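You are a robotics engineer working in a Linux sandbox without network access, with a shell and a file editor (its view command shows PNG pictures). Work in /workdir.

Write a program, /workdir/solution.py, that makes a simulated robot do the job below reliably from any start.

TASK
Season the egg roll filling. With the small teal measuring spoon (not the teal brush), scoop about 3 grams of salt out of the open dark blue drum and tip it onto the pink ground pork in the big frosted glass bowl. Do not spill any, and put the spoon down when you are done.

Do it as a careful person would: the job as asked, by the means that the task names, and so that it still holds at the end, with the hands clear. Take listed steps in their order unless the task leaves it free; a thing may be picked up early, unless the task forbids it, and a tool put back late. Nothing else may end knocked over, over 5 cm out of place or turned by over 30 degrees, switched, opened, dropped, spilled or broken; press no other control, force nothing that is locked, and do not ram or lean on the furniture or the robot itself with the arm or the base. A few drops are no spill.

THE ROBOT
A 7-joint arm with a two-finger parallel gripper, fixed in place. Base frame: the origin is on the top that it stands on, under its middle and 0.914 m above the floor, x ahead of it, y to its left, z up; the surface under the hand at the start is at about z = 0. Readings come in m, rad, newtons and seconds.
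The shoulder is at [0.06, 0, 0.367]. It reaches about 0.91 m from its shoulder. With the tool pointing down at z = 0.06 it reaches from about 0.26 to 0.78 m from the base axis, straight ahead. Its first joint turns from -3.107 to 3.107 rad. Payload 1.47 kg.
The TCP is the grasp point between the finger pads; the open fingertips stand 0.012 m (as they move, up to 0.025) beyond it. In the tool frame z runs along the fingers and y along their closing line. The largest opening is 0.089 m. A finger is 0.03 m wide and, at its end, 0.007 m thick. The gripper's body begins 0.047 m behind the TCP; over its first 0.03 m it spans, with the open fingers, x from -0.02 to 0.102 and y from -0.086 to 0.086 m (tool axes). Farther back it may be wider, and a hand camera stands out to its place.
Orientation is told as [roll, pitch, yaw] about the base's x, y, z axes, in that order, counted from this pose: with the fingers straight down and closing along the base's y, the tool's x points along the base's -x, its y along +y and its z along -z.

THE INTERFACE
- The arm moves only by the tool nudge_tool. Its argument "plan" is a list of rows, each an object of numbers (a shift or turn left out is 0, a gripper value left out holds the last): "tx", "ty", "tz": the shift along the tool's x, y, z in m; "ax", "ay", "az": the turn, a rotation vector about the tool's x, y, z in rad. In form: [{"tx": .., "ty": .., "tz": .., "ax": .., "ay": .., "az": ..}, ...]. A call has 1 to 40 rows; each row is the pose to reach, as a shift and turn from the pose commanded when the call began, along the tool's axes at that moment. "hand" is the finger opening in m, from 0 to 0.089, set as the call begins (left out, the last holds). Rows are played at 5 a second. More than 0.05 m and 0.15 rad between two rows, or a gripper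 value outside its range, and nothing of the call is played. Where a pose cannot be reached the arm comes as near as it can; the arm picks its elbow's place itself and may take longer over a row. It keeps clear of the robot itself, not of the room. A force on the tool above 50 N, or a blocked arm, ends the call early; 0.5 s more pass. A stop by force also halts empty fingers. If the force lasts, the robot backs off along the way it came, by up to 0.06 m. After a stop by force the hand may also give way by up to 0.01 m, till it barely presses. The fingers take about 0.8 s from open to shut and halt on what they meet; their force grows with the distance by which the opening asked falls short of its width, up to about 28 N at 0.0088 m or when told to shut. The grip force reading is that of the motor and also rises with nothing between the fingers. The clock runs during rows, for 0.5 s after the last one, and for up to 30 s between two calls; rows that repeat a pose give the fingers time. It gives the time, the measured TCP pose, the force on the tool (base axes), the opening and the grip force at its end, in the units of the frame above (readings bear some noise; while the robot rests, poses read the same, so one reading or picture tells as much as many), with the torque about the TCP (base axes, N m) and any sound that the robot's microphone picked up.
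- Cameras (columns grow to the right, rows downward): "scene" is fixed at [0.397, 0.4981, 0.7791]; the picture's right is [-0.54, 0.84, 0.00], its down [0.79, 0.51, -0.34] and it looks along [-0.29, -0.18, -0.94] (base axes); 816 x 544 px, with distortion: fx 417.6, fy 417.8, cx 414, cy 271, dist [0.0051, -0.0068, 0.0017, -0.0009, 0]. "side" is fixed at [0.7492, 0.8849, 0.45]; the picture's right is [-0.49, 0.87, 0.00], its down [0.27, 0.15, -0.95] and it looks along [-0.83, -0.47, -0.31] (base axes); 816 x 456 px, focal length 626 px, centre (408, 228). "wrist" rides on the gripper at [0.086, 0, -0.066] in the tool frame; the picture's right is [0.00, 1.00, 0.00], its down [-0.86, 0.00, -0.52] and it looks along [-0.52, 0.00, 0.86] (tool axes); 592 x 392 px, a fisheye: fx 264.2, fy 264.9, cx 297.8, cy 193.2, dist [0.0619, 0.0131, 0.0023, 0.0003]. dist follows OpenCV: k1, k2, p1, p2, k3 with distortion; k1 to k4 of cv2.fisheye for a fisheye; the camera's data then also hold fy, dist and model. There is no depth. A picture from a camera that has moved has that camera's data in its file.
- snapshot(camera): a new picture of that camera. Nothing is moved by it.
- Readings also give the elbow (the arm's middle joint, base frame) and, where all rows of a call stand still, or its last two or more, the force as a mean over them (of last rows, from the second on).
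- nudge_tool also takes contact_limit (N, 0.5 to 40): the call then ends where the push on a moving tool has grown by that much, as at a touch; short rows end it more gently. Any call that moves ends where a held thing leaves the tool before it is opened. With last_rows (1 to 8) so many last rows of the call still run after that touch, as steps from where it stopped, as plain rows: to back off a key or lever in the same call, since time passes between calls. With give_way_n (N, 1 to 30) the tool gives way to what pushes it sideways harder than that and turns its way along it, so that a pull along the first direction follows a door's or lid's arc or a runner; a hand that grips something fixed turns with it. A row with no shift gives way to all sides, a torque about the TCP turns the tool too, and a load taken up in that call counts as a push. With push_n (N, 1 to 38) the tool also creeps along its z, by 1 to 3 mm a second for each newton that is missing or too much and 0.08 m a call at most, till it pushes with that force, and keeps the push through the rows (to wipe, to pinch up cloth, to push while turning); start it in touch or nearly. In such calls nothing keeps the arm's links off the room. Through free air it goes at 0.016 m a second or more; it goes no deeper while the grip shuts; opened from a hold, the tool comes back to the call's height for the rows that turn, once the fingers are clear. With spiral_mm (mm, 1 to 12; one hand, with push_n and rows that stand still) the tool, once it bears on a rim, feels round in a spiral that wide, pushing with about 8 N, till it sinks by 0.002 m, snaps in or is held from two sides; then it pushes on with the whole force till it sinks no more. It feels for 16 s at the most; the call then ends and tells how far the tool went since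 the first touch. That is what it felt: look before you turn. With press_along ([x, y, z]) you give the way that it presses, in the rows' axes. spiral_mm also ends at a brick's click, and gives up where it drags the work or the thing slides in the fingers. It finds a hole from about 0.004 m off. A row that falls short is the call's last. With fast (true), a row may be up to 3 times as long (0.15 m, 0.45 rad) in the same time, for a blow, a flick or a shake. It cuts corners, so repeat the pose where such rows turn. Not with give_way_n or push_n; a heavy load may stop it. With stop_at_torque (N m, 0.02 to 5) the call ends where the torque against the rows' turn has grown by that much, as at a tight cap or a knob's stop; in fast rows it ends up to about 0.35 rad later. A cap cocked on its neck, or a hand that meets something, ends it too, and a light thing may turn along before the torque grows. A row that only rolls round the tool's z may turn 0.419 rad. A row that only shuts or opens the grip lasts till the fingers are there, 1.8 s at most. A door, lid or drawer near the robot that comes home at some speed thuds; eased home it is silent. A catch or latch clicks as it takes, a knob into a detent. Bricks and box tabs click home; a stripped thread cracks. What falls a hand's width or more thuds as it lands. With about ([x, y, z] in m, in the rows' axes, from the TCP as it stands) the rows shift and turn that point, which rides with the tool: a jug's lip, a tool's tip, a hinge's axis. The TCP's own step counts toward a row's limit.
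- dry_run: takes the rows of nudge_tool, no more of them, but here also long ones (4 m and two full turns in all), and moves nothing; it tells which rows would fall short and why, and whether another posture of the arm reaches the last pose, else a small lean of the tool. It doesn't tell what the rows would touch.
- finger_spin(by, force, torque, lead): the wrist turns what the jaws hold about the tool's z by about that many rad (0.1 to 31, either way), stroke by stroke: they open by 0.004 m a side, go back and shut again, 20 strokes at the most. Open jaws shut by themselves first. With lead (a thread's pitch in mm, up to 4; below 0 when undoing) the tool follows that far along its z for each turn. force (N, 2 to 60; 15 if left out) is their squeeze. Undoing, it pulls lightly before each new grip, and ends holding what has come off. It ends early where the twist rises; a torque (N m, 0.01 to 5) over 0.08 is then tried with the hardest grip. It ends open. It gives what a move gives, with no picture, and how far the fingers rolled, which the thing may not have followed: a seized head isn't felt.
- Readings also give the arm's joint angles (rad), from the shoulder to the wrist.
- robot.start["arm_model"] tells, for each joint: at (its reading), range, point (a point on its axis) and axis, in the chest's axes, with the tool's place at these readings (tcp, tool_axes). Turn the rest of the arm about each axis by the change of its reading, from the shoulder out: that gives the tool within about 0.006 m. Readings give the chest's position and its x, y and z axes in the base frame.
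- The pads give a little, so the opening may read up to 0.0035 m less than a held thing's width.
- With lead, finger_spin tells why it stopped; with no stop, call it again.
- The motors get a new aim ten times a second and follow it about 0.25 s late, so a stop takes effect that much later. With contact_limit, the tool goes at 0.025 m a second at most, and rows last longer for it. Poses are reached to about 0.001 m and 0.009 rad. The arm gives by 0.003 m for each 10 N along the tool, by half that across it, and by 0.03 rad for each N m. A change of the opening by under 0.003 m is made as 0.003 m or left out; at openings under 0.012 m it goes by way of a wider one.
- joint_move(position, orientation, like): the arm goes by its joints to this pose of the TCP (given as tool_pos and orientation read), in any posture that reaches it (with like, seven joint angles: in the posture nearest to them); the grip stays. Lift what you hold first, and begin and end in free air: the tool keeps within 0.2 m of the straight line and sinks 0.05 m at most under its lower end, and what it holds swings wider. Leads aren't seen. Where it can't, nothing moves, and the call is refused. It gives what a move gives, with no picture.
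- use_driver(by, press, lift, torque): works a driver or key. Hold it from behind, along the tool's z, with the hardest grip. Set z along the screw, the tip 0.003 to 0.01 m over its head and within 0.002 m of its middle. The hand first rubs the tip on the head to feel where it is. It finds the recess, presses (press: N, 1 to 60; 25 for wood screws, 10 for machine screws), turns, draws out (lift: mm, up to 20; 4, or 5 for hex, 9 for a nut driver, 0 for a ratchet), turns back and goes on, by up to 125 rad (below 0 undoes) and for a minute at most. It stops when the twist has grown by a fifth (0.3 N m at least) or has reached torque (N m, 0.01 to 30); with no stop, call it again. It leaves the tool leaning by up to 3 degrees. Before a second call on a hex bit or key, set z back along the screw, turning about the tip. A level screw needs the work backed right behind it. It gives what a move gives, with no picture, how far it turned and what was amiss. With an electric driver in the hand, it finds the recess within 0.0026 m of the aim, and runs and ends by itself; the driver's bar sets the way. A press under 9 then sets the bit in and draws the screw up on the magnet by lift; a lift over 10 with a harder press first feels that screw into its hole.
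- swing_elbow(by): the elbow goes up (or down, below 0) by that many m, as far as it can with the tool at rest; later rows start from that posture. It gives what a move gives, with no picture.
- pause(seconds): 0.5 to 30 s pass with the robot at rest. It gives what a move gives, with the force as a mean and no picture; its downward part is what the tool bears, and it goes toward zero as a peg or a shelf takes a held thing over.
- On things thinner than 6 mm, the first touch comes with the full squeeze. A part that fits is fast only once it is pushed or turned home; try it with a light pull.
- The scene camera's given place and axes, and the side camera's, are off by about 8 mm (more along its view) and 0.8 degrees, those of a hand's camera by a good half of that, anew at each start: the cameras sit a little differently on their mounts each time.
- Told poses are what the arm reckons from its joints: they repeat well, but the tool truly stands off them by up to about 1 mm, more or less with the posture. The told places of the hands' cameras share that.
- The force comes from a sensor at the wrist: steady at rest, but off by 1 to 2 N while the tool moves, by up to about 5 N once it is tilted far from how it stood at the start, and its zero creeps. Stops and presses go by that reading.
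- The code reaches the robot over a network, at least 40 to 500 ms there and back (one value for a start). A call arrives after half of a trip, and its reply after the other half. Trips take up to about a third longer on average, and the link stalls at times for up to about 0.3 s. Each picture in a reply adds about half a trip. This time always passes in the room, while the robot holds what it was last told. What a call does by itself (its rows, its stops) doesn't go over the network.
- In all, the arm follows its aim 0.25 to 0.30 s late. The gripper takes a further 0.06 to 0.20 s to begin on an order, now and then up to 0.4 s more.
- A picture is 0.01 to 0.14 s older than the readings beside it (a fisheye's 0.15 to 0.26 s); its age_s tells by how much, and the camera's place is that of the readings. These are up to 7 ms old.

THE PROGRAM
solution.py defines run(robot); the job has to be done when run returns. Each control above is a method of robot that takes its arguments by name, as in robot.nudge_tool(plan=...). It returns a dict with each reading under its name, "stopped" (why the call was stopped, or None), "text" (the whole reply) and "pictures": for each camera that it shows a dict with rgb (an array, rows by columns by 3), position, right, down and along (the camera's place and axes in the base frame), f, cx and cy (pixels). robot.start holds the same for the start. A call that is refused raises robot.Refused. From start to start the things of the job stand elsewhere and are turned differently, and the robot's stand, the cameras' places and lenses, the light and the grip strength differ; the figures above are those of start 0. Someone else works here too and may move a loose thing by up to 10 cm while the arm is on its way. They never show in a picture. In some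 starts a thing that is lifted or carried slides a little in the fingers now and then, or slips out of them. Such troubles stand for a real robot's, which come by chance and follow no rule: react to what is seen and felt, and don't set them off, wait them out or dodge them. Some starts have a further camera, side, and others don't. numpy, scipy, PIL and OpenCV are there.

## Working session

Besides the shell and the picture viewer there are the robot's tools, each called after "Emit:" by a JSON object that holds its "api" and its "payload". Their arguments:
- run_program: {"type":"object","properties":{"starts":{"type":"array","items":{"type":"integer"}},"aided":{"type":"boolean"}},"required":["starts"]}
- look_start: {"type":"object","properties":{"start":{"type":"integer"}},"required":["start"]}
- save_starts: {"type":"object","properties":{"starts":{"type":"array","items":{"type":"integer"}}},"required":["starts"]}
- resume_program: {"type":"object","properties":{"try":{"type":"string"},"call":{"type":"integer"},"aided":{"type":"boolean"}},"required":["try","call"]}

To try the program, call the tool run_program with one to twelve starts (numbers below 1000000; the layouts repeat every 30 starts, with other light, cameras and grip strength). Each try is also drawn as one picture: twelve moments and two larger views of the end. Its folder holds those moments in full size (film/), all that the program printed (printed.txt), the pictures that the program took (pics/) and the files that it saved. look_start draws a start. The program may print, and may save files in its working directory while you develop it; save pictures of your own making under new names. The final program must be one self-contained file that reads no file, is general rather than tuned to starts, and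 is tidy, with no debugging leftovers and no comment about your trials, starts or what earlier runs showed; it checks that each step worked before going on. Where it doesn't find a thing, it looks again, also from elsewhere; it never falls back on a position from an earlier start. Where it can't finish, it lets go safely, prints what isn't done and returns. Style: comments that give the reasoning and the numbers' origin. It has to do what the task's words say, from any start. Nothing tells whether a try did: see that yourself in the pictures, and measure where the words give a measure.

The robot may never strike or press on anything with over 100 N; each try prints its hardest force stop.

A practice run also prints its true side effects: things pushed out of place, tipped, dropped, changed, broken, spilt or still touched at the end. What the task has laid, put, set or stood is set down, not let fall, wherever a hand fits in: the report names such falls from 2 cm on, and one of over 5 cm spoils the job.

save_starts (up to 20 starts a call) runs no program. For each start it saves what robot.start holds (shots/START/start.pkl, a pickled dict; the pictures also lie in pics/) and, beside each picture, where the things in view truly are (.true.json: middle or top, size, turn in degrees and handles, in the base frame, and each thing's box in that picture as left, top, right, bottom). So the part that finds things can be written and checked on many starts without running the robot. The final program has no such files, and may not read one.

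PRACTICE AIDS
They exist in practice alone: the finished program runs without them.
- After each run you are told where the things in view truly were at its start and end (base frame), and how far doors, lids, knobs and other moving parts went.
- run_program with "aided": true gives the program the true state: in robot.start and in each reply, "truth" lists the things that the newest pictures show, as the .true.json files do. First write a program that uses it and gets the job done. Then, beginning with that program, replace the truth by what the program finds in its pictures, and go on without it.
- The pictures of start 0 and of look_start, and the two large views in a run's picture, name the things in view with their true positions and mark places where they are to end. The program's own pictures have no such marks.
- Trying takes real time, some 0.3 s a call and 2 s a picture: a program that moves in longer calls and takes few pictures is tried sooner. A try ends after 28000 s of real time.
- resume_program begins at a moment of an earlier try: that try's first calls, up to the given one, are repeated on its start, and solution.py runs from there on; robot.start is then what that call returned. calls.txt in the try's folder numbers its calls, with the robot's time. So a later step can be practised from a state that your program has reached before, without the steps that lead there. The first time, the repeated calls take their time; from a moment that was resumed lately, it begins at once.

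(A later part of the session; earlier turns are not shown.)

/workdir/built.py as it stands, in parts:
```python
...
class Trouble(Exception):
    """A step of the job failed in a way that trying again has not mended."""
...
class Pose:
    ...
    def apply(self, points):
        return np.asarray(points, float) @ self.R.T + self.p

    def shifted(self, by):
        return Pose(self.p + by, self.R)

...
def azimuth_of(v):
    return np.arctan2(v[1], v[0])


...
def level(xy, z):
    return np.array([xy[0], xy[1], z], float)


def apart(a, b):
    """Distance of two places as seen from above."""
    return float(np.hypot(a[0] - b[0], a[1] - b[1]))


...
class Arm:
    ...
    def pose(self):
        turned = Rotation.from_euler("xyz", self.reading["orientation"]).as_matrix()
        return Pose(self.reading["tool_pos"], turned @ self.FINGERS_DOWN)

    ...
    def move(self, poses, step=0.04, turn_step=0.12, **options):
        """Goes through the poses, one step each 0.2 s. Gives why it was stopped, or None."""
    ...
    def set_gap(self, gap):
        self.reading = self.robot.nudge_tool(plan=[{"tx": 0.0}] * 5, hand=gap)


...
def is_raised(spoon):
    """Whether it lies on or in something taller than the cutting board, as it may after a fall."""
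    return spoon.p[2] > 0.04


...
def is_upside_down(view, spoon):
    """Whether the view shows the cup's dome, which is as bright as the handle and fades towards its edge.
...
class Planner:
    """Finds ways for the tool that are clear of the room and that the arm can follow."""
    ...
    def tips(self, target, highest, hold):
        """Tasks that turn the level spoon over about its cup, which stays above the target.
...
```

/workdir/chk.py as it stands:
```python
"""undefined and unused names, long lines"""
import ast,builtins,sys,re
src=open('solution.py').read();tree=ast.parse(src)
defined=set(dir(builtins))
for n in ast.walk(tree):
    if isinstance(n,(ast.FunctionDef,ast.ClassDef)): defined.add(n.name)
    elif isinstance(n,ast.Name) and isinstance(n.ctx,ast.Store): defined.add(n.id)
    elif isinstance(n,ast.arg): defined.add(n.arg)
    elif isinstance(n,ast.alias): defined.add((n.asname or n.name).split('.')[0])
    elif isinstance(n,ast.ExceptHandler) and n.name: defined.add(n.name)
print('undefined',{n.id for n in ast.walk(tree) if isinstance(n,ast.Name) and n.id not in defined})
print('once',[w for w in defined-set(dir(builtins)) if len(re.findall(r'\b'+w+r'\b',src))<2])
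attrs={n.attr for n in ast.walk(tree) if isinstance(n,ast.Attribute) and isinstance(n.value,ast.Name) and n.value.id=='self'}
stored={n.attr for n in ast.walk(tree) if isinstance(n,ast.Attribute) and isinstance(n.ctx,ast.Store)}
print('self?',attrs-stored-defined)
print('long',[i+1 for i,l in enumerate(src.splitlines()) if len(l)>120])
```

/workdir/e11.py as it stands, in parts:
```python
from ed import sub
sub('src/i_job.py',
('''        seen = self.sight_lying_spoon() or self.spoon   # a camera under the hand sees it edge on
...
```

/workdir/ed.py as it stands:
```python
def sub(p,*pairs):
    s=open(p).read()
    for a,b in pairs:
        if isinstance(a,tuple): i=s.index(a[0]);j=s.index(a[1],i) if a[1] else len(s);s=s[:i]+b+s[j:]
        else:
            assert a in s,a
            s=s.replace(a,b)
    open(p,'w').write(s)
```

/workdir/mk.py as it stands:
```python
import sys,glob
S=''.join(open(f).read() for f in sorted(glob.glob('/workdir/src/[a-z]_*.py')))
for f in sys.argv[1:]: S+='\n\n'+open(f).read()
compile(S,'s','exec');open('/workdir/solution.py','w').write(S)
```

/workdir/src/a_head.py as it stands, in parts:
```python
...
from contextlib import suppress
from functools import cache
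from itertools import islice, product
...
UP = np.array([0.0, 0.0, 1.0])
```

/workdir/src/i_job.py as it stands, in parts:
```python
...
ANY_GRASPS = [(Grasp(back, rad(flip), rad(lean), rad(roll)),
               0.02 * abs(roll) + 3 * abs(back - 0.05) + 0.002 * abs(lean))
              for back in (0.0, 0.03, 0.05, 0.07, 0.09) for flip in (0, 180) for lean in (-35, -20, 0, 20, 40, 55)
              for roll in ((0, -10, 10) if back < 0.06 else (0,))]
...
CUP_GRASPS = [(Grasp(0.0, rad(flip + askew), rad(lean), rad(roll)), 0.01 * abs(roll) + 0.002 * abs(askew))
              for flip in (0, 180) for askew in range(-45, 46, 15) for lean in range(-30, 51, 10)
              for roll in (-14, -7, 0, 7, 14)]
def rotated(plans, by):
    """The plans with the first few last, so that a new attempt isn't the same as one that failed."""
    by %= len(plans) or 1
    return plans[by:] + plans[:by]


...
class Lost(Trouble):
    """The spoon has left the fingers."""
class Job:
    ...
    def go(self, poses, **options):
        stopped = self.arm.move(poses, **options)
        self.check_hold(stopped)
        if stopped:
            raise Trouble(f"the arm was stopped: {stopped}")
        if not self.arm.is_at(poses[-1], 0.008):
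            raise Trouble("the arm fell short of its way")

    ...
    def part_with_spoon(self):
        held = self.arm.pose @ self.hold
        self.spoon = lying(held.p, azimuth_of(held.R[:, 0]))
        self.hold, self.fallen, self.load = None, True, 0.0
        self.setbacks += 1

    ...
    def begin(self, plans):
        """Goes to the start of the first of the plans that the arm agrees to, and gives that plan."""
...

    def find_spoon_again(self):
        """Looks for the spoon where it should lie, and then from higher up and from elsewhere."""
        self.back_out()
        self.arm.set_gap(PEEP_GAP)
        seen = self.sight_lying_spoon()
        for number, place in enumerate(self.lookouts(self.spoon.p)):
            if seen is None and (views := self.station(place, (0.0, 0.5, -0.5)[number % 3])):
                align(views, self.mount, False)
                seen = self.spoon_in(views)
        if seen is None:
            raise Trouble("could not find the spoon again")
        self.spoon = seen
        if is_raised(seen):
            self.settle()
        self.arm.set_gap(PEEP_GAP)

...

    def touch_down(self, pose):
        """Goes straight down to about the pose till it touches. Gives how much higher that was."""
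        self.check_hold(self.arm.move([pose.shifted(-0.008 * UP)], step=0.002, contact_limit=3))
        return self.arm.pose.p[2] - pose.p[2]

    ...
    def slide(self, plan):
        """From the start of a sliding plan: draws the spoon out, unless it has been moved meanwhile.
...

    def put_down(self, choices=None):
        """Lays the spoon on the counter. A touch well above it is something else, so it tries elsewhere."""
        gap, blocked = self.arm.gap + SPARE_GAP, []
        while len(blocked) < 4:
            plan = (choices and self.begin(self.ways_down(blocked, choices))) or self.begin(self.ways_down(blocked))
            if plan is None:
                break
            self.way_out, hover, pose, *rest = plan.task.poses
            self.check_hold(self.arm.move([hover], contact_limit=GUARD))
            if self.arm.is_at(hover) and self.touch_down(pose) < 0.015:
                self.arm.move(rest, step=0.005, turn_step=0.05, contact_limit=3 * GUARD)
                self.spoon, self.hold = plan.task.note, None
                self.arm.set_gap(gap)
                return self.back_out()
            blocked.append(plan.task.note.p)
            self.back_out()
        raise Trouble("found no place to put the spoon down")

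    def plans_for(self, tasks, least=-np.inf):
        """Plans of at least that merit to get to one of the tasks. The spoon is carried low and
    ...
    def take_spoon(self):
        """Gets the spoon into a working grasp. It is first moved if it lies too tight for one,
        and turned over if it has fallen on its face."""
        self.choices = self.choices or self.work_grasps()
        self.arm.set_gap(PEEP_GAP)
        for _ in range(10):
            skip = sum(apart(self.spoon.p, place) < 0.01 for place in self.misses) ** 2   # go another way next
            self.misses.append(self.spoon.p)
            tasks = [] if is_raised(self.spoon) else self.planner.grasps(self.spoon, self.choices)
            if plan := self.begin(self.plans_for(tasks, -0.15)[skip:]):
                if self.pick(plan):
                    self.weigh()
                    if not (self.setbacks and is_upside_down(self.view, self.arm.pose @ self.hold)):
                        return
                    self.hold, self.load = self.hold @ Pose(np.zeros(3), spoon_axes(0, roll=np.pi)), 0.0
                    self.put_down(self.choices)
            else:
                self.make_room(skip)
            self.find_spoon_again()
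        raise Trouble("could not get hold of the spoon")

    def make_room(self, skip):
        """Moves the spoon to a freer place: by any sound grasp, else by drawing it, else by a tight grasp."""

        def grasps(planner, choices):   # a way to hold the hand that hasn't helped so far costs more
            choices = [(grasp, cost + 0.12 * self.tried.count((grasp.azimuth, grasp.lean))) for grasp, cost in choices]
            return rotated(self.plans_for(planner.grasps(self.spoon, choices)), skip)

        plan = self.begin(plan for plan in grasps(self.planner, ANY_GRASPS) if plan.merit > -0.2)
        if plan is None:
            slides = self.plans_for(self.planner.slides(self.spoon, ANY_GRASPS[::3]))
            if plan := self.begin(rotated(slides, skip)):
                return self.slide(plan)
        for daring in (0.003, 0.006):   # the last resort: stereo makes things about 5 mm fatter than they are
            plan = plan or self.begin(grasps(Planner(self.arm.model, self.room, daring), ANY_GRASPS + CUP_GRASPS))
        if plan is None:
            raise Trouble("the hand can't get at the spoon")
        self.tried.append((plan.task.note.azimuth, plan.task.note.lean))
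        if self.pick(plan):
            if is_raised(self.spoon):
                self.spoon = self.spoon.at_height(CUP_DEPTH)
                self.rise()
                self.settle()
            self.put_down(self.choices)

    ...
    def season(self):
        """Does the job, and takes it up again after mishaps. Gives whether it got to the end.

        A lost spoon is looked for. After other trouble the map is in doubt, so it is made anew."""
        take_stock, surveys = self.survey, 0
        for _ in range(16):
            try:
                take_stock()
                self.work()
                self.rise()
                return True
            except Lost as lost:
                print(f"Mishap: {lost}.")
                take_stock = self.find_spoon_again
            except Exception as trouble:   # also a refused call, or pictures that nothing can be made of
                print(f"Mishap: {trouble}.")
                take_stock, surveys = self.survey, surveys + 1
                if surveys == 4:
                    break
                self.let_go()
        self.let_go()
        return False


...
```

```bash
cd /workdir; cat > e12.py <<'EOF'
from ed import sub
sub('src/i_job.py',
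('''            skip = sum(apart(self.spoon.p, place) < 0.01 for place in self.misses) ** 2   # go another way next
''','''            failed = sum(apart(self.spoon.p, place) < 0.02 for place in self.misses)
'''),
('''self.plans_for(tasks, -0.15)[skip:]):''','''self.plans_for(tasks, -0.15)[failed ** 2:]):   # another way each time'''),
('''self.make_room(skip)''','''self.make_room(failed)'''),
(('    def make_room(self, skip):','        self.tried.append('),'''    def make_room(self, failed):
        """Moves the spoon to a freer place: by any sound grasp, else by drawing it, else by a tight grasp.
        For every two attempts that have failed where it lies, the first of these means comes last."""

        def grasps(choices, daring, least=-np.inf):   # a way to hold the hand that hasn't helped so far costs more
            choices = [(grasp, cost + 0.12 * self.tried.count((grasp.azimuth, grasp.lean))) for grasp, cost in choices]
            return self.plans_for(Planner(self.arm.model, self.room, daring).grasps(self.spoon, choices), least)

        def slides():
            return [] if is_raised(self.spoon) else self.plans_for(self.planner.slides(self.spoon, ANY_GRASPS[::3]))

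        # Tight grasps come nearer to things than the map allows, as stereo makes them about 5 mm fatter.
        tight = [partial(grasps, ANY_GRASPS + CUP_GRASPS, daring) for daring in (0.003, 0.006)]
        for means in rotated([partial(grasps, ANY_GRASPS, 0.0, -0.2), slides] + tight, failed // 2):
            if plan := self.begin(rotated(means(), failed ** 2)):
                break
        else:
            raise Trouble("the hand can't get at the spoon")
        if means is slides:
            return self.slide(plan)
'''),
('''if surveys == 4:''','''if surveys == 5:'''),
)
sub('src/a_head.py',('from functools import cache','from functools import cache, partial'))
EOF
python e12.py; cat src/a_head.py; cat > x.py <<'EOF'
class Done(BaseException): pass
def run(robot):
    j=Job(robot);S={'n':0}
    T=lambda:int(j.arm.reading['t'])
    def P(*a): print(*a,end=' ')
    sg=j.arm.set_gap
    def gap(g):
        sg(g)
        if g==0 and S['n']: P('shut',round(j.arm.gap*1000,1))
    j.arm.set_gap=gap
    def wrap_(name,pre,post):
        f=getattr(j,name)
        def g(*a,**k):
            if S['n'] and T()>S['t']+520: print('TIMEOUT');raise Done
            if S['n'] and pre: P(pre(*a))
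            r=f(*a,**k)
            if S['n'] and post: P(post(r))
            return r
        setattr(j,name,g)
    wrap_('touch_down',None,lambda r:f'td{r*1000:.0f}')
    wrap_('pick',lambda p:f'\n{T()} pick {p.task.note[0]} {np.degrees(p.task.note[1:]).round().astype(int).tolist()}',lambda r:f'{r} D{int(is_upside_down(j.view,j.spoon))}')
    wrap_('slide',lambda p:f'\n{T()} slide {apart(p.task.note.p,j.spoon.p)*1000:.0f}',None)
    wrap_('put_down',lambda *a:'FLIP' if j.hold.R[2,2]>0 else 'put',None)
    wrap_('find_spoon_again',None,lambda r:f'at {j.spoon.p.round(3).tolist()} {np.degrees(azimuth_of(j.spoon.R[:,0])):.0f}')
    ts=j.take_spoon
    def take():
        S.setdefault('first',j.spoon.apply([-.05,0,0]));ts()
    j.take_spoon=take
    def measure_out():
        if S['n']: print(f'\n{T()} RECOVERED');j.put_down();raise Done
        plan=j.begin(j.plans_for(j.planner.tips(level(S['first'],0.10),0.22,j.hold))) or j.begin(j.plans_for(j.planner.tips(level(j.spoon.apply([-.05,0,0]),0.10),0.3,j.hold)))
        if not plan: print('no drop');j.put_down();raise Done
        j.go(plan.task.poses[1:],step=.018,turn_step=.13)
        j.arm.set_gap(0.04);S['n']=1;S['t']=T();P(T(),'dropped from',(j.arm.pose@j.hold).p.round(3))
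        j.part_with_spoon()
        j.arm.move([j.arm.pose.shifted(.05*UP)]+[p.shifted(.05*UP) for p in plan.task.poses[::-1]],turn_step=.13)
        raise Lost('test')
    j.measure_out=measure_out
    try: j.season()
    except Done: pass
EOF
python mk.py x.py && python chk.py && python -c "import solution"
```

```text
"""Seasons the egg roll filling: about 3 g of salt go from the drum onto the pork, by the teal spoon.

1. The wrist camera takes stereo pictures from several stations. They give a height map of the
   counter, the rims of drum and bowl, the pork and the spoon.
2. The hand takes the spoon near the end of its handle, leaning back so that its camera sees into
   the cup. A spoon that lies too tight for that is first moved to a free place.
3. It scoops, a little deeper each time, and counts the coarse grains in the cup till they make 3 g.
   Too much is tipped back into the drum.
4. It carries the spoon level over the pork, turns it over there and sees that it is empty.
5. It lays the spoon on bare counter, sees that it lies there, and rises.

Each way is checked against the map and the arm's model before it is taken. After a mishap the job
is taken up again from where it stands. Units are m, rad, N and g; places are in the base frame.
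"""

from collections import namedtuple
from contextlib import suppress
from functools import cache, partial
from itertools import islice, product

import cv2
import numpy as np
from scipy import ndimage
from scipy.optimize import least_squares
from scipy.signal import fftconvolve
from scipy.spatial.transform import Rotation

rad = np.radians
UP = np.array([0.0, 0.0, 1.0])
undefined set()
once ['__matmul__']
self? set()
long [1784, 1787, 1794]
```

Emit:
{"api": "run_program", "payload": {"starts": [193,199,201,204,210,214,218,222,226]}}

```text
start 193: the program ran to its end; ended at 2061 s after 873 calls; force stops 0; side effects: measuring spoon tipped; picture: runs/064_start193/film.png
truly, at the start (base frame, m): teal measuring spoon middle [0.293, 0.392, 0.003], turned 121.0 degrees; salt drum middle [0.474, 0.177, 0.064], turned -45.0 degrees; frosted glass bowl middle [0.457, 0.499, 0.078], turned -45.0 degrees; oyster sauce cap middle [-0.16, 0.513, 0.29], turned 67.0 degrees; cornstarch lid middle [-0.034, 0.383, 0.148], turned -45.0 degrees; cornstarch canister middle [-0.034, 0.383, 0.076], turned -45.0 degrees; oyster sauce bottle middle [-0.16, 0.513, 0.147], turned 67.0 degrees; teal pastry brush middle [0.162, 0.391, 0.062], turned 64.0 degrees; big fluted bowl middle [0.116, 0.607, 0.054], turned -45.0 degrees; brush cup middle [0.155, 0.375, 0.038], turned -45.0 degrees; carrot piece middle [0.281, 0.563, 0.02], turned 55.0 degrees; carrot piece middle [0.31, 0.573, 0.023], turned -25.0 degrees; garlic powder lid middle [0.265, 0.675, 0.008], turned -45.0 degrees; frying pan middle [-0.149, 0.875, 0.115], turned 88.0 degrees; portable gas stove middle [-0.18, 0.807, 0.044], turned -45.0 degrees; egg roll wrapper middle [0.177, 0.19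, 0.005], its own corners [[0.049, 0.201, 0.003], [0.163, 0.065, 0.005], [0.301, 0.179, 0.005], [0.186, 0.315, 0.004]], 100% lying open
truly, at the end (base frame, m): teal measuring spoon middle [0.171, 0.371, 0.081], turned -172.0 degrees; salt drum middle [0.474, 0.177, 0.064], turned -45.0 degrees; frosted glass bowl middle [0.457, 0.499, 0.078], turned -45.0 degrees; oyster sauce cap middle [-0.16, 0.513, 0.29], turned 67.0 degrees; cornstarch lid middle [-0.034, 0.383, 0.148], turned -45.0 degrees; oyster sauce bottle middle [-0.16, 0.513, 0.147], turned 67.0 degrees; big fluted bowl middle [0.116, 0.607, 0.054], turned -45.0 degrees; frying pan middle [-0.149, 0.875, 0.115], turned 88.0 degrees; cornstarch canister middle [-0.034, 0.383, 0.076], turned -45.0 degrees; portable gas stove middle [-0.18, 0.807, 0.044], turned -45.0 degrees; teal pastry brush middle [0.162, 0.391, 0.062], turned 64.0 degrees
truly, parts that move: kitchen scale tare button slides from 0 (shut) to 2 (open) mm: -0 at the start, -0 to -0 on the way, -0 at the end; gas can cover turns from 0 (shut) to 100 (open) degrees: -0 at the start, -0 to -0 on the way, -0 at the end
229 dropped from [0.292 0.392 0.22 ] Mishap: test.
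at [0.538, 0.309, 0.082] -163 
286 pick 0.0 [-45, 50, -14] False D1 Mishap: could not find the spoon again.
Mishap: could not find the spoon.
Mishap: could not find the spoon.
Mishap: could not find the spoon.
Mishap: could not find the spoon.

start 199: the program ran to its end; ended at 555 s after 274 calls; force stops 0; side effects: measuring spoon tipped; picture: runs/064_start199/film.png
truly, at the start (base frame, m): teal measuring spoon middle [0.056, 0.424, 0.003], turned 88.0 degrees; salt drum middle [0.26, 0.46, 0.064], turned 0.0 degrees; frosted glass bowl middle [0.02, 0.676, 0.078], turned 0.0 degrees; egg roll middle [0.237, 0.27, 0.018], turned 87.0 degrees; egg roll middle [0.282, 0.27, 0.018], turned 90.0 degrees; egg roll middle [0.327, 0.27, 0.018], turned 93.0 degrees; steel tray middle [0.33, 0.27, 0.009], turned 0.0 degrees; egg roll middle [0.372, 0.27, 0.018], turned 96.0 degrees; egg roll wrapper middle [0.041, 0.26, 0.005], its own corners [[-0.057, 0.177, 0.003], [0.12, 0.161, 0.005], [0.136, 0.339, 0.005], [-0.041, 0.355, 0.004]], 100% lying open; egg roll wrapper middle [0.043, 0.255, 0.004], its own corners [[-0.04, 0.158, 0.004], [0.137, 0.17, 0.004], [0.126, 0.348, 0.004], [-0.052, 0.336, 0.004]], 100% lying open; egg roll wrapper middle [0.044, 0.259, 0.002], its own corners [[-0.043, 0.165, 0.002], [0.135, 0.171, 0.001], [0.13, 0.349, 0.002], [-0.048, 0.343, 0.002]], 100% lying open; egg roll wrapper middle [0.038, 0.258, 0.003], its own corners [[-0.056, 0.172, 0.002], [0.121, 0.162, 0.002], [0.132, 0.34, 0.003], [-0.046, 0.35, 0.002]], 100% lying open; teal pastry brush middle [-0.112, 0.391, 0.062], turned 109.0 degrees; brush cup middle [-0.105, 0.375, 0.038], turned 0.0 degrees; egg middle [0.502, 0.527, 0.025], turned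 -11.0 degrees
truly, at the end (base frame, m): teal measuring spoon middle [0.167, 0.356, 0.021], turned -23.0 degrees; salt drum middle [0.26, 0.46, 0.064], turned 0.0 degrees; frosted glass bowl middle [0.02, 0.676, 0.078], turned 0.0 degrees; garlic powder jar middle [0.285, 0.815, 0.056], turned 15.0 degrees; cutting board middle [0.028, 0.734, 0.008], turned 8.0 degrees
199 dropped from [0.057 0.423 0.15 ] Mishap: test.
at [0.119, 0.374, 0.015] 155 Mishap: the hand can't get at the spoon.
Mishap: the hand can't get at the spoon.
Mishap: the hand can't get at the spoon.
Mishap: the hand can't get at the spoon.
Mishap: the hand can't get at the spoon.

start 201: the program ran to its end; ended at 413 s after 183 calls; force stops 0; side effects: none; picture: runs/064_start201/film.png
truly, at the start (base frame, m): teal measuring spoon middle [0.306, 0.333, 0.003], turned -130.0 degrees; salt drum middle [0.509, 0.142, 0.064], turned -45.0 degrees; frosted glass bowl middle [0.492, 0.464, 0.078], turned -45.0 degrees; egg roll middle [0.39, -0.008, 0.018], turned 45.0 degrees; egg roll middle [0.422, -0.04, 0.018], turned 48.0 degrees; egg roll middle [0.358, 0.024, 0.018], turned 42.0 degrees; egg roll middle [0.454, -0.072, 0.018], turned 51.0 degrees; steel tray middle [0.424, -0.042, 0.009], turned -45.0 degrees; egg middle [0.727, 0.018, 0.025], turned -56.0 degrees; egg roll wrapper middle [0.212, 0.155, 0.005], its own corners [[0.085, 0.166, 0.003], [0.199, 0.029, 0.005], [0.336, 0.143, 0.005], [0.222, 0.28, 0.004]], 100% lying open; egg roll wrapper middle [0.211, 0.15, 0.004], its own corners [[0.084, 0.14, 0.004], [0.217, 0.024, 0.004], [0.335, 0.158, 0.004], [0.201, 0.275, 0.004]], 100% lying open; egg roll wrapper middle [0.214, 0.152, 0.002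], its own corners [[0.086, 0.147, 0.002], [0.216, 0.025, 0.001], [0.339, 0.155, 0.002], [0.209, 0.277, 0.002]], 100% lying open; egg roll wrapper middle [0.209, 0.155, 0.003], its own corners [[0.081, 0.161, 0.002], [0.2, 0.029, 0.002], [0.334, 0.148, 0.003], [0.214, 0.28, 0.002]], 100% lying open; egg roll wrapper middle [0.211, 0.152, 0.001], its own corners [[0.083, 0.154, 0.001], [0.206, 0.026, 0.001], [0.335, 0.149, 0.001], [0.212, 0.278, 0.001]], 100% lying open
truly, at the end (base frame, m): teal measuring spoon middle [0.606, 0.122, 0.003], turned -85.0 degrees; salt drum middle [0.509, 0.142, 0.064], turned -45.0 degrees; frosted glass bowl middle [0.492, 0.464, 0.078], turned -45.0 degrees; egg middle [0.727, 0.018, 0.025], turned -56.0 degrees; egg middle [0.771, -0.023, 0.025], turned -88.0 degrees; white plate middle [0.78, 0.024, 0.012], turned -45.0 degrees; egg roll middle [0.454, -0.072, 0.018], turned 51.0 degrees; egg roll middle [0.422, -0.04, 0.018], turned 48.0 degrees; steel tray middle [0.424, -0.042, 0.009], turned -45.0 degrees; egg roll middle [0.39, -0.008, 0.018], turned 45.0 degrees; egg roll middle [0.358, 0.024, 0.018], turned 42.0 degrees; garlic powder jar middle [0.778, 0.375, 0.056], turned -30.0 degrees; kitchen scale middle [0.686, -0.261, 0.009], turned -45.0 degrees; egg roll wrapper middle [0.214, 0.152, 0.002], its own corners [[0.086, 0.147, 0.002], [0.216, 0.025, 0.001], [0.339, 0.155, 0.002], [0.209, 0.277, 0.002]], 100% lying open; egg roll wrapper middle [0.212, 0.155, 0.005], its own corners [[0.085, 0.166, 0.003], [0.199, 0.029, 0.005], [0.336, 0.143, 0.005], [0.222, 0.28, 0.004]], 100% lying open; egg roll wrapper middle [0.211, 0.15, 0.004], its own corners [[0.084, 0.14, 0.004], [0.217, 0.024, 0.004], [0.335, 0.158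, 0.004], [0.201, 0.275, 0.004]], 100% lying open
203 dropped from [0.305 0.333 0.12 ] Mishap: test.
at [0.33, 0.26, 0.014] 118 
229 pick 0.05 [0, 0, 0] td-1 shut 14.1 True D1 put td-1 at [0.654, 0.132, 0.015] 57 
289 pick 0.088 [0, 45, 0] td-0 shut 15.4 True D1 FLIP td-1 at [0.623, 0.17, 0.014] 96 
374 pick 0.088 [0, 45, 0] td-0 shut 16.0 True D0 
397 RECOVERED
put td0

start 204: the program ran to its end; ended at 393 s after 174 calls; force stops 0; side effects: none; picture: runs/064_start204/film.png
truly, at the start (base frame, m): teal measuring spoon middle [0.263, 0.307, 0.003], turned -51.0 degrees; salt drum middle [0.474, 0.177, 0.064], turned -45.0 degrees; frosted glass bowl middle [0.457, 0.499, 0.078], turned -45.0 degrees; teal pastry brush middle [0.162, 0.391, 0.062], turned 64.0 degrees; cutting board middle [0.503, 0.535, 0.008], turned -36.0 degrees; brush cup middle [0.155, 0.375, 0.038], turned -45.0 degrees; carrot piece middle [0.31, 0.573, 0.023], turned -25.0 degrees
truly, at the end (base frame, m): teal measuring spoon middle [0.193, -0.163, 0.003], turned 19.0 degrees; salt drum middle [0.474, 0.177, 0.064], turned -45.0 degrees; frosted glass bowl middle [0.457, 0.499, 0.078], turned -45.0 degrees; egg roll middle [0.387, -0.005, 0.018], turned 48.0 degrees; egg roll middle [0.355, 0.027, 0.018], turned 45.0 degrees; egg roll middle [0.419, -0.036, 0.018], turned 51.0 degrees; steel tray middle [0.389, -0.007, 0.009], turned -45.0 degrees; egg roll middle [0.323, 0.059, 0.018], turned 42.0 degrees; egg roll wrapper middle [0.175, 0.185, 0.004], its own corners [[0.048, 0.176, 0.004], [0.182, 0.059, 0.004], [0.3, 0.193, 0.004], [0.165, 0.31, 0.004]], 100% lying open; egg roll wrapper middle [0.179, 0.187, 0.002], its own corners [[0.051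, 0.182, 0.002], [0.181, 0.061, 0.001], [0.303, 0.191, 0.002], [0.173, 0.312, 0.002]], 100% lying open; egg roll wrapper middle [0.175, 0.188, 0.001], its own corners [[0.047, 0.19, 0.001], [0.171, 0.061, 0.001], [0.3, 0.185, 0.001], [0.176, 0.313, 0.001]], 100% lying open; egg roll wrapper middle [0.177, 0.19, 0.005], its own corners [[0.049, 0.201, 0.003], [0.163, 0.065, 0.005], [0.301, 0.179, 0.005], [0.186, 0.315, 0.004]], 100% lying open; egg roll wrapper middle [0.174, 0.19, 0.003], its own corners [[0.046, 0.197, 0.002], [0.165, 0.064, 0.002], [0.298, 0.183, 0.003], [0.179, 0.316, 0.002]], 100% lying open; linen drawer middle [0.106, 0.024, -0.154], slid to 0.0 (shut 0.0, open 0.36)
truly, parts that move: kitchen scale tare button slides from 0 (shut) to 2 (open) mm: -0 at the start, -0 to -0 on the way, -0 at the end; linen drawer slides from 0 (shut) to 360 (open) mm: 0 at the start, 0 to 0 on the way, 0 at the end
151 dropped from [0.264 0.31  0.181] Mishap: test.
at [0.329, 0.283, 0.014] 149 
174 pick 0.05 [0, 0, 0] td-0 shut 13.6 True D1 put td0 at [0.571, 0.131, 0.015] 89 
236 pick 0.088 [0, 45, 0] td-0 shut 15.2 True D1 FLIP td-6 at [0.146, -0.201, 0.015] -162 
350 pick 0.088 [0, 45, 0] td-0 shut 16.0 True D0 
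374 RECOVERED
put td-0

start 210: the program ran to its end; ended at 326 s after 166 calls; force stops 0; side effects: none; picture: runs/064_start210/film.png
truly, at the start (base frame, m): teal measuring spoon middle [0.027, 0.458, 0.003], turned 39.0 degrees; salt drum middle [0.26, 0.46, 0.064], turned 0.0 degrees; frosted glass bowl middle [0.02, 0.676, 0.078], turned 0.0 degrees; teal pastry brush middle [-0.112, 0.391, 0.062], turned 109.0 degrees; brush cup middle [-0.105, 0.375, 0.038], turned 0.0 degrees; cutting board middle [0.028, 0.734, 0.008], turned 8.0 degrees; carrot piece middle [-0.136, 0.624, 0.023], turned 20.0 degrees; egg roll wrapper middle [0.041, 0.26, 0.005], its own corners [[-0.057, 0.177, 0.003], [0.12, 0.161, 0.005], [0.136, 0.339, 0.005], [-0.041, 0.355, 0.004]], 100% lying open; carrot piece middle [-0.149, 0.597, 0.02], turned 100.0 degrees; egg roll wrapper middle [0.044, 0.259, 0.002], its own corners [[-0.043, 0.165, 0.002], [0.135, 0.171, 0.001], [0.13, 0.349, 0.002], [-0.048, 0.343, 0.002]], 100% lying open; egg roll wrapper middle [0.038, 0.258, 0.003], its own corners [[-0.056, 0.172, 0.002], [0.121, 0.162, 0.002], [0.132, 0.34, 0.003], [-0.046, 0.35, 0.002]], 100% lying open; egg roll wrapper middle [0.043, 0.255, 0.004], its own corners [[-0.04, 0.158, 0.004], [0.137, 0.17, 0.004], [0.126, 0.348, 0.004], [-0.052, 0.336, 0.004]], 100% lying open; egg roll wrapper middle [0.041, 0.257, 0.001], its own corners [[-0.051, 0.168, 0.001], [0.128, 0.164, 0.001], [0.132, 0.343, 0.001], [-0.047, 0.346, 0.001]], 100% lying open; egg roll middle [0.237, 0.27, 0.018], turned 87.0 degrees; egg roll middle [0.282, 0.27, 0.018], turned 90.0 degrees; egg roll middle [0.327, 0.27, 0.018], turned 93.0 degrees
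truly, at the end (base frame, m): teal measuring spoon middle [0.508, 0.106, 0.003], turned 57.0 degrees; salt drum middle [0.26, 0.46, 0.064], turned 0.0 degrees; frosted glass bowl middle [0.02, 0.676, 0.078], turned 0.0 degrees; egg roll middle [0.372, 0.27, 0.018], turned 96.0 degrees; kitchen scale tare button middle [0.725, 0.214, 0.019], slid to -0.0 (shut 0.0, open 0.002); kitchen scale middle [0.67, 0.3, 0.009], turned 0.0 degrees; egg roll middle [0.327, 0.27, 0.018], turned 93.0 degrees; steel tray middle [0.33, 0.27, 0.009], turned 0.0 degrees; egg roll middle [0.282, 0.27, 0.018], turned 90.0 degrees; egg roll middle [0.237, 0.27, 0.018], turned 87.0 degrees; egg middle [0.502, 0.527, 0.025], turned -11.0 degrees; egg middle [0.561, 0.529, 0.025], turned -43.0 degrees
truly, parts that move: kitchen scale tare button slides from 0 (shut) to 2 (open) mm: -0 at the start, -0 to -0 on the way, -0 at the end; linen drawer slides from 0 (shut) to 360 (open) mm: 0 at the start, 0 to 0 on the way, 0 at the end
189 dropped from [0.032 0.457 0.211] Mishap: test.
at [0.105, 0.417, 0.015] -151 
212 pick 0.05 [0, -20, 0] td-0 shut 13.6 True D0 put td2 at [0.48, 0.061, 0.015] -122 
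287 pick 0.088 [0, 45, 0] td0 shut 16.0 True D0 
310 RECOVERED
put td0

start 214: the program ran to its end; ended at 441 s after 222 calls; force stops 0; side effects: none; picture: runs/064_start214/film.png
truly, at the start (base frame, m): teal measuring spoon middle [0.32, 0.285, 0.003], turned -20.0 degrees; salt drum middle [0.474, 0.177, 0.064], turned -45.0 degrees; frosted glass bowl middle [0.457, 0.499, 0.078], turned -45.0 degrees; teal pastry brush middle [0.162, 0.391, 0.062], turned 64.0 degrees; egg roll middle [0.323, 0.059, 0.018], turned 42.0 degrees; brush cup middle [0.155, 0.375, 0.038], turned -45.0 degrees; egg roll middle [0.355, 0.027, 0.018], turned 45.0 degrees; egg roll wrapper middle [0.177, 0.19, 0.005], its own corners [[0.049, 0.201, 0.003], [0.163, 0.065, 0.005], [0.301, 0.179, 0.005], [0.186, 0.315, 0.004]], 100% lying open; egg roll wrapper middle [0.179, 0.187, 0.002], its own corners [[0.051, 0.182, 0.002], [0.181, 0.061, 0.001], [0.303, 0.191, 0.002], [0.173, 0.312, 0.002]], 100% lying open; egg roll wrapper middle [0.175, 0.185, 0.004], its own corners [[0.048, 0.176, 0.004], [0.182, 0.059, 0.004], [0.3, 0.193, 0.004], [0.165, 0.31, 0.004]], 100% lying open; egg roll wrapper middle [0.174, 0.19, 0.003], its own corners [[0.046, 0.197, 0.002], [0.165, 0.064, 0.002], [0.298, 0.183, 0.003], [0.179, 0.316, 0.002]], 100% lying open; egg roll middle [0.387, -0.005, 0.018], turned 48.0 degrees; onion piece middle [0.386, 0.559, 0.022], turned -15.0 degrees; steel tray middle [0.389, -0.007, 0.009], turned -45.0 degrees
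truly, at the end (base frame, m): teal measuring spoon middle [0.297, 0.325, 0.003], turned -54.0 degrees; salt drum middle [0.474, 0.177, 0.064], turned -45.0 degrees; frosted glass bowl middle [0.457, 0.499, 0.078], turned -45.0 degrees; teal pastry brush middle [0.162, 0.391, 0.062], turned 64.0 degrees; brush cup middle [0.155, 0.375, 0.038], turned -45.0 degrees; egg roll wrapper middle [0.179, 0.191, 0.005], its own corners [[0.051, 0.201, 0.004], [0.167, 0.066, 0.005], [0.302, 0.183, 0.005], [0.188, 0.315, 0.004]], 100% lying open; egg roll wrapper middle [0.179, 0.187, 0.002], its own corners [[0.051, 0.182, 0.002], [0.181, 0.061, 0.001], [0.303, 0.191, 0.002], [0.173, 0.312, 0.002]], 100% lying open; egg roll wrapper middle [0.174, 0.19, 0.003], its own corners [[0.046, 0.197, 0.002], [0.165, 0.064, 0.002], [0.298, 0.183, 0.003], [0.179, 0.316, 0.002]], 100% lying open; egg roll wrapper middle [0.175, 0.185, 0.004], its own corners [[0.048, 0.176, 0.004], [0.182, 0.059, 0.004], [0.3, 0.193, 0.004], [0.165, 0.31, 0.004]], 100% lying open; egg roll middle [0.323, 0.059, 0.018], turned 42.0 degrees; egg roll middle [0.355, 0.027, 0.018], turned 45.0 degrees; carrot piece middle [0.281, 0.563, 0.02], turned 55.0 degrees; onion piece middle [0.386, 0.559, 0.022], turned -15.0 degrees; carrot piece middle [0.31, 0.573, 0.023], turned -25.0 degrees; egg roll middle [0.387, -0.005, 0.018], turned 48.0 degrees; cutting board middle [0.503, 0.535, 0.008], turned -36.0 degrees
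172 dropped from [0.321 0.288 0.17 ] Mishap: test.
at [0.214, 0.309, 0.015] -9 
194 slide 30 shut 0.0 td-2 at [0.243, 0.312, 0.015] -8 
225 pick 0.0 [180, 0, 0] td0 shut 30.7 True D0 put Mishap: the spoon slipped out of the fingers.
at [0.181, 0.232, 0.014] 150 
280 pick 0.05 [180, -35, 0] td5 shut 13.2 True D1 put td1 at [0.273, 0.397, 0.014] 90 
331 pick 0.088 [0, 45, 0] td-0 shut 15.2 True D1 FLIP td-7 at [0.264, 0.369, 0.015] 126 
406 pick 0.088 [0, 38, 0] td0 shut 15.8 True D0 
426 RECOVERED
put td1

start 218: the program ran to its end; ended at 666 s after 314 calls; force stops 0; side effects: none; picture: runs/064_start218/film.png
truly, at the start (base frame, m): teal measuring spoon middle [0.068, 0.462, 0.003], turned -141.0 degrees; salt drum middle [0.26, 0.46, 0.064], turned 0.0 degrees; frosted glass bowl middle [0.02, 0.676, 0.078], turned 0.0 degrees; egg roll middle [0.282, 0.27, 0.018], turned 90.0 degrees; egg roll middle [0.237, 0.27, 0.018], turned 87.0 degrees; egg roll middle [0.327, 0.27, 0.018], turned 93.0 degrees; egg roll middle [0.372, 0.27, 0.018], turned 96.0 degrees; steel tray middle [0.33, 0.27, 0.009], turned 0.0 degrees; egg roll wrapper middle [0.041, 0.26, 0.005], its own corners [[-0.057, 0.177, 0.003], [0.12, 0.161, 0.005], [0.136, 0.339, 0.005], [-0.041, 0.355, 0.004]], 100% lying open; egg roll wrapper middle [0.043, 0.255, 0.004], its own corners [[-0.04, 0.158, 0.004], [0.137, 0.17, 0.004], [0.126, 0.348, 0.004], [-0.052, 0.336, 0.004]], 100% lying open; egg roll wrapper middle [0.044, 0.259, 0.002], its own corners [[-0.043, 0.165, 0.002], [0.135, 0.171, 0.001], [0.13, 0.349, 0.002], [-0.048, 0.343, 0.002]], 100% lying open; egg roll wrapper middle [0.038, 0.258, 0.003], its own corners [[-0.056, 0.172, 0.002], [0.121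, 0.162, 0.002], [0.132, 0.34, 0.003], [-0.046, 0.35, 0.002]], 100% lying open
truly, at the end (base frame, m): teal measuring spoon middle [0.344, 0.618, 0.003], turned -71.0 degrees; salt drum middle [0.26, 0.46, 0.064], turned 0.0 degrees; frosted glass bowl middle [0.02, 0.676, 0.078], turned 0.0 degrees; egg middle [0.502, 0.527, 0.025], turned -11.0 degrees; white plate middle [0.535, 0.568, 0.012], turned 0.0 degrees; egg middle [0.561, 0.529, 0.025], turned -43.0 degrees; garlic powder jar middle [0.285, 0.815, 0.056], turned 15.0 degrees; egg roll middle [0.372, 0.27, 0.018], turned 96.0 degrees; steel tray middle [0.33, 0.27, 0.009], turned 0.0 degrees; egg roll middle [0.237, 0.27, 0.018], turned 87.0 degrees; cutting board middle [0.028, 0.734, 0.008], turned 8.0 degrees; kitchen scale middle [0.67, 0.3, 0.009], turned 0.0 degrees
187 dropped from [0.069 0.46  0.12 ] Mishap: test.
at [0.122, 0.419, 0.015] 164 
213 slide 30 shut 0.0 td7 at [0.118, 0.424, 0.015] 162 
245 slide 30 shut 0.0 td7 at [0.119, 0.424, 0.015] 162 
277 slide 30 shut 0.0 td6 at [0.121, 0.426, 0.015] 160 
309 slide 30 shut 0.0 td6 at [0.123, 0.432, 0.015] 156 
346 pick 0.0 [-15, 30, 0] td0 shut 28.1 Mishap: the spoon slipped out of the fingers.
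at [0.126, 0.44, 0.015] 159 
386 pick 0.05 [0, -20, 0] td0 shut 13.2 True D1 put td1 at [0.367, 0.541, 0.015] 99 
449 pick 0.088 [0, 45, 0] td-0 shut 15.1 Mishap: the spoon slipped out of the fingers.
at [0.35, 0.522, 0.014] 127 
485 pick 0.05 [0, 0, 0] td-0 shut 13.9 True D1 put td1 at [0.376, 0.557, 0.014] 98 
540 pick 0.088 [0, 45, 0] td-0 shut 15.1 Mishap: the spoon slipped out of the fingers.
at [0.379, 0.539, 0.014] 108 
576 pick 0.05 [0, 20, 0] td-0 shut 13.2 True D0 put td-0 at [0.329, 0.663, 0.015] 109 
628 pick 0.088 [0, 45, 0] td-0 shut 16.3 True D0 
650 RECOVERED
put td-0

start 222: the program ran to its end; ended at 940 s after 417 calls; force stops 0; side effects: none; picture: runs/064_start222/film.png
truly, at the start (base frame, m): teal measuring spoon middle [0.381, 0.333, 0.003], turned -39.0 degrees; salt drum middle [0.474, 0.177, 0.064], turned -45.0 degrees; frosted glass bowl middle [0.457, 0.499, 0.078], turned -45.0 degrees; cornstarch lid middle [-0.034, 0.383, 0.148], turned -45.0 degrees; cornstarch canister middle [-0.034, 0.383, 0.076], turned -45.0 degrees; teal pastry brush middle [0.162, 0.391, 0.062], turned 64.0 degrees; brush cup middle [0.155, 0.375, 0.038], turned -45.0 degrees; oyster sauce bottle middle [-0.16, 0.513, 0.147], turned 67.0 degrees; big fluted bowl middle [0.116, 0.607, 0.054], turned -45.0 degrees; egg roll wrapper middle [0.177, 0.19, 0.005], its own corners [[0.049, 0.201, 0.003], [0.163, 0.065, 0.005], [0.301, 0.179, 0.005], [0.186, 0.315, 0.004]], 100% lying open; egg roll wrapper middle [0.174, 0.19, 0.003], its own corners [[0.046, 0.197, 0.002], [0.165, 0.064, 0.002], [0.298, 0.183, 0.003], [0.179, 0.316, 0.002]], 100% lying open; egg roll wrapper middle [0.175, 0.185, 0.004], its own corners [[0.048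, 0.176, 0.004], [0.182, 0.059, 0.004], [0.3, 0.193, 0.004], [0.165, 0.31, 0.004]], 100% lying open; egg roll wrapper middle [0.179, 0.187, 0.002], its own corners [[0.051, 0.182, 0.002], [0.181, 0.061, 0.001], [0.303, 0.191, 0.002], [0.173, 0.312, 0.002]], 100% lying open; carrot piece middle [0.31, 0.573, 0.023], turned -25.0 degrees; garlic powder lid middle [0.265, 0.675, 0.008], turned -45.0 degrees; onion piece middle [0.386, 0.559, 0.022], turned -15.0 degrees
truly, at the end (base frame, m): teal measuring spoon middle [0.784, 0.258, 0.003], turned -165.0 degrees; salt drum middle [0.474, 0.177, 0.064], turned -45.0 degrees; frosted glass bowl middle [0.457, 0.499, 0.078], turned -45.0 degrees; garlic powder jar middle [0.742, 0.41, 0.056], turned -30.0 degrees; white plate middle [0.745, 0.059, 0.012], turned -45.0 degrees; egg middle [0.692, 0.054, 0.025], turned -56.0 degrees; egg middle [0.735, 0.013, 0.025], turned -88.0 degrees; cutting board middle [0.503, 0.535, 0.008], turned -36.0 degrees
truly, parts that move: gas can cover turns from 0 (shut) to 100 (open) degrees: -0 at the start, -0 to -0 on the way, -0 at the end; linen drawer slides from 0 (shut) to 360 (open) mm: 0 at the start, 0 to 0 on the way, 0 at the end
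401 dropped from [0.338 0.252 0.13 ] Mishap: test.
at [0.338, 0.164, 0.015] 68 Mishap: the hand can't get at the spoon.
Mishap: the hand can't get at the spoon.
Mishap: the hand can't get at the spoon.
Mishap: the hand can't get at the spoon.

789 pick 0.0 [15, -10, 0] td-5 shut 27.6 True D0 put td2 at [0.634, 0.254, 0.014] 69 
852 pick 0.088 [0, 45, 0] td0 shut 15.6 True D1 FLIP td1 at [0.829, 0.271, 0.015] 16 TIMEOUT

start 226: the program ran to its end; ended at 342 s after 160 calls; force stops 0; side effects: none; picture: runs/064_start226/film.png
truly, at the start (base frame, m): teal measuring spoon middle [0.033, 0.457, 0.003], turned 89.0 degrees; salt drum middle [0.26, 0.46, 0.064], turned 0.0 degrees; frosted glass bowl middle [0.02, 0.676, 0.078], turned 0.0 degrees; egg roll middle [0.372, 0.27, 0.018], turned 96.0 degrees; egg roll middle [0.327, 0.27, 0.018], turned 93.0 degrees; steel tray middle [0.33, 0.27, 0.009], turned 0.0 degrees; egg roll middle [0.282, 0.27, 0.018], turned 90.0 degrees; egg roll middle [0.237, 0.27, 0.018], turned 87.0 degrees; egg middle [0.502, 0.527, 0.025], turned -11.0 degrees; kitchen scale middle [0.67, 0.3, 0.009], turned 0.0 degrees; egg middle [0.561, 0.529, 0.025], turned -43.0 degrees; white plate middle [0.535, 0.568, 0.012], turned 0.0 degrees; kitchen scale tare button middle [0.725, 0.214, 0.019], slid to -0.0 (shut 0.0, open 0.002)
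truly, at the end (base frame, m): teal measuring spoon middle [0.364, 0.51, 0.003], turned -67.0 degrees; salt drum middle [0.26, 0.46, 0.064], turned 0.0 degrees; frosted glass bowl middle [0.02, 0.676, 0.078], turned 0.0 degrees; egg middle [0.502, 0.527, 0.025], turned -11.0 degrees; egg middle [0.561, 0.529, 0.025], turned -43.0 degrees; white plate middle [0.535, 0.568, 0.012], turned 0.0 degrees; egg roll middle [0.372, 0.27, 0.018], turned 96.0 degrees; egg roll middle [0.327, 0.27, 0.018], turned 93.0 degrees; steel tray middle [0.33, 0.27, 0.009], turned 0.0 degrees; egg roll middle [0.282, 0.27, 0.018], turned 90.0 degrees; egg roll middle [0.237, 0.27, 0.018], turned 87.0 degrees; kitchen scale middle [0.67, 0.3, 0.009], turned 0.0 degrees; garlic powder jar middle [0.285, 0.815, 0.056], turned 15.0 degrees; egg roll wrapper middle [0.044, 0.259, 0.002], its own corners [[-0.043, 0.165, 0.002], [0.135, 0.171, 0.001], [0.13, 0.349, 0.002], [-0.048, 0.343, 0.002]], 100% lying open; egg roll wrapper middle [0.041, 0.26, 0.005], its own corners [[-0.057, 0.177, 0.003], [0.12, 0.161, 0.005], [0.136, 0.339, 0.005], [-0.041, 0.355, 0.004]], 100% lying open; egg roll wrapper middle [0.043, 0.255, 0.004], its own corners [[-0.04, 0.158, 0.004], [0.137, 0.17, 0.004], [0.126, 0.348, 0.004], [-0.052, 0.336, 0.004]], 100% lying open
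truly, parts that move: kitchen scale tare button slides from 0 (shut) to 2 (open) mm: -0 at the start, -0 to -0 on the way, -0 at the end
212 dropped from [0.032 0.46  0.21 ] Mishap: test.
at [0.094, 0.475, 0.014] -157 
236 pick 0.03 [180, 40, 10] td-1 shut 11.6 True D0 put td-1 at [0.343, 0.556, 0.014] 113 
304 pick 0.088 [0, 45, 0] td-1 shut 16.0 True D0 
326 RECOVERED
put td-0
```

```bash
cd /workdir; cat > e13.py <<'EOF'
from ed import sub
sub('src/i_job.py',
('''                take_stock, surveys = self.survey, surveys + 1
                if surveys == 5:
''','''                take_stock = self.survey
                surveys += 1 if self.spoon else 2   # it has then looked all round the robot already
                if surveys >= 5:
'''))
EOF
python e13.py; python mk.py && python chk.py && python -c "import solution" && cp solution.py sol_065.py; diff sol_059.py solution.py; grep -n "class Pose" -A6 solution.py
```

```text
undefined set()
once ['__matmul__', 'run']
self? set()
long []
18c18
< from functools import cache
---
> from functools import cache, partial
1385c1385
<             pose, lift = pose.shifted(level(0.015 * seen.R[:, 0], 0)), 0.0003
---
>             pose, lift = pose.shifted(level(0.015 * (grasp.back > 0.06) * seen.R[:, 0], 0)), 0.0003
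1406a1407
>         idle = self.arm.reading["contact_force"][2]   # in free air, the tilted sensor is off by up to 6 N
1415c1416
<                       push_n=5, press_along=(-inside.R[2]).tolist())
---
>                       push_n=max(5.0 + idle, 1.0), press_along=(-inside.R[2]).tolist())
1476c1477
<             skip = sum(apart(self.spoon.p, place) < 0.01 for place in self.misses) ** 2   # go another way next
---
>             failed = sum(apart(self.spoon.p, place) < 0.02 for place in self.misses)
1479c1480
<             if plan := self.begin(self.plans_for(tasks, -0.15)[skip:]):
---
>             if plan := self.begin(self.plans_for(tasks, -0.15)[failed ** 2:]):   # another way each time
1487c1488
<                 self.make_room(skip)
---
>                 self.make_room(failed)
1491,1492c1492,1494
<     def make_room(self, skip):
<         """Moves the spoon to a freer place: by any sound grasp, else by drawing it, else by a tight grasp."""
---
>     def make_room(self, failed):
>         """Moves the spoon to a freer place: by any sound grasp, else by drawing it, else by a tight grasp.
>         For every two attempts that have failed where it lies, the first of these means comes last."""
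1494c1496
<         def grasps(planner, choices):   # a way to hold the hand that hasn't helped so far costs more
---
>         def grasps(choices, daring, least=-np.inf):   # a way to hold the hand that hasn't helped so far costs more
1496c1498
<             return rotated(self.plans_for(planner.grasps(self.spoon, choices)), skip)
---
>             return self.plans_for(Planner(self.arm.model, self.room, daring).grasps(self.spoon, choices), least)
1498,1505c1500,1508
<         plan = self.begin(plan for plan in grasps(self.planner, ANY_GRASPS) if plan.merit > -0.2)
<         if plan is None:
<             slides = self.plans_for(self.planner.slides(self.spoon, ANY_GRASPS[::3]))
<             if plan := self.begin(rotated(slides, skip)):
<                 return self.slide(plan)
<         for daring in (0.003, 0.006):   # the last resort: stereo makes things about 5 mm fatter than they are
<             plan = plan or self.begin(grasps(Planner(self.arm.model, self.room, daring), ANY_GRASPS + CUP_GRASPS))
<         if plan is None:
---
>         def slides():
>             return [] if is_raised(self.spoon) else self.plans_for(self.planner.slides(self.spoon, ANY_GRASPS[::3]))
> 
>         # Tight grasps come nearer to things than the map allows, as stereo makes them about 5 mm fatter.
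>         tight = [partial(grasps, ANY_GRASPS + CUP_GRASPS, daring) for daring in (0.003, 0.006)]
>         for means in rotated([partial(grasps, ANY_GRASPS, 0.0, -0.2), slides] + tight, failed // 2):
>             if plan := self.begin(rotated(means(), failed ** 2)):
>                 break
>         else:
1506a1510,1511
>         if means is slides:
>             return self.slide(plan)
1741,1742c1746,1748
<                 take_stock, surveys = self.survey, surveys + 1
<                 if surveys == 6:
---
>                 take_stock = self.survey
>                 surveys += 1 if self.spoon else 2   # it has then looked all round the robot already
>                 if surveys >= 5:
38:class Pose:
39-    """A place p and axes R (as columns); a @ b is b given in the frame of a."""
40-
41-    def __init__(self, p, R):
42-        self.p, self.R = np.asarray(p, float), np.asarray(R, float)
43-
44-    def __matmul__(self, other):
```

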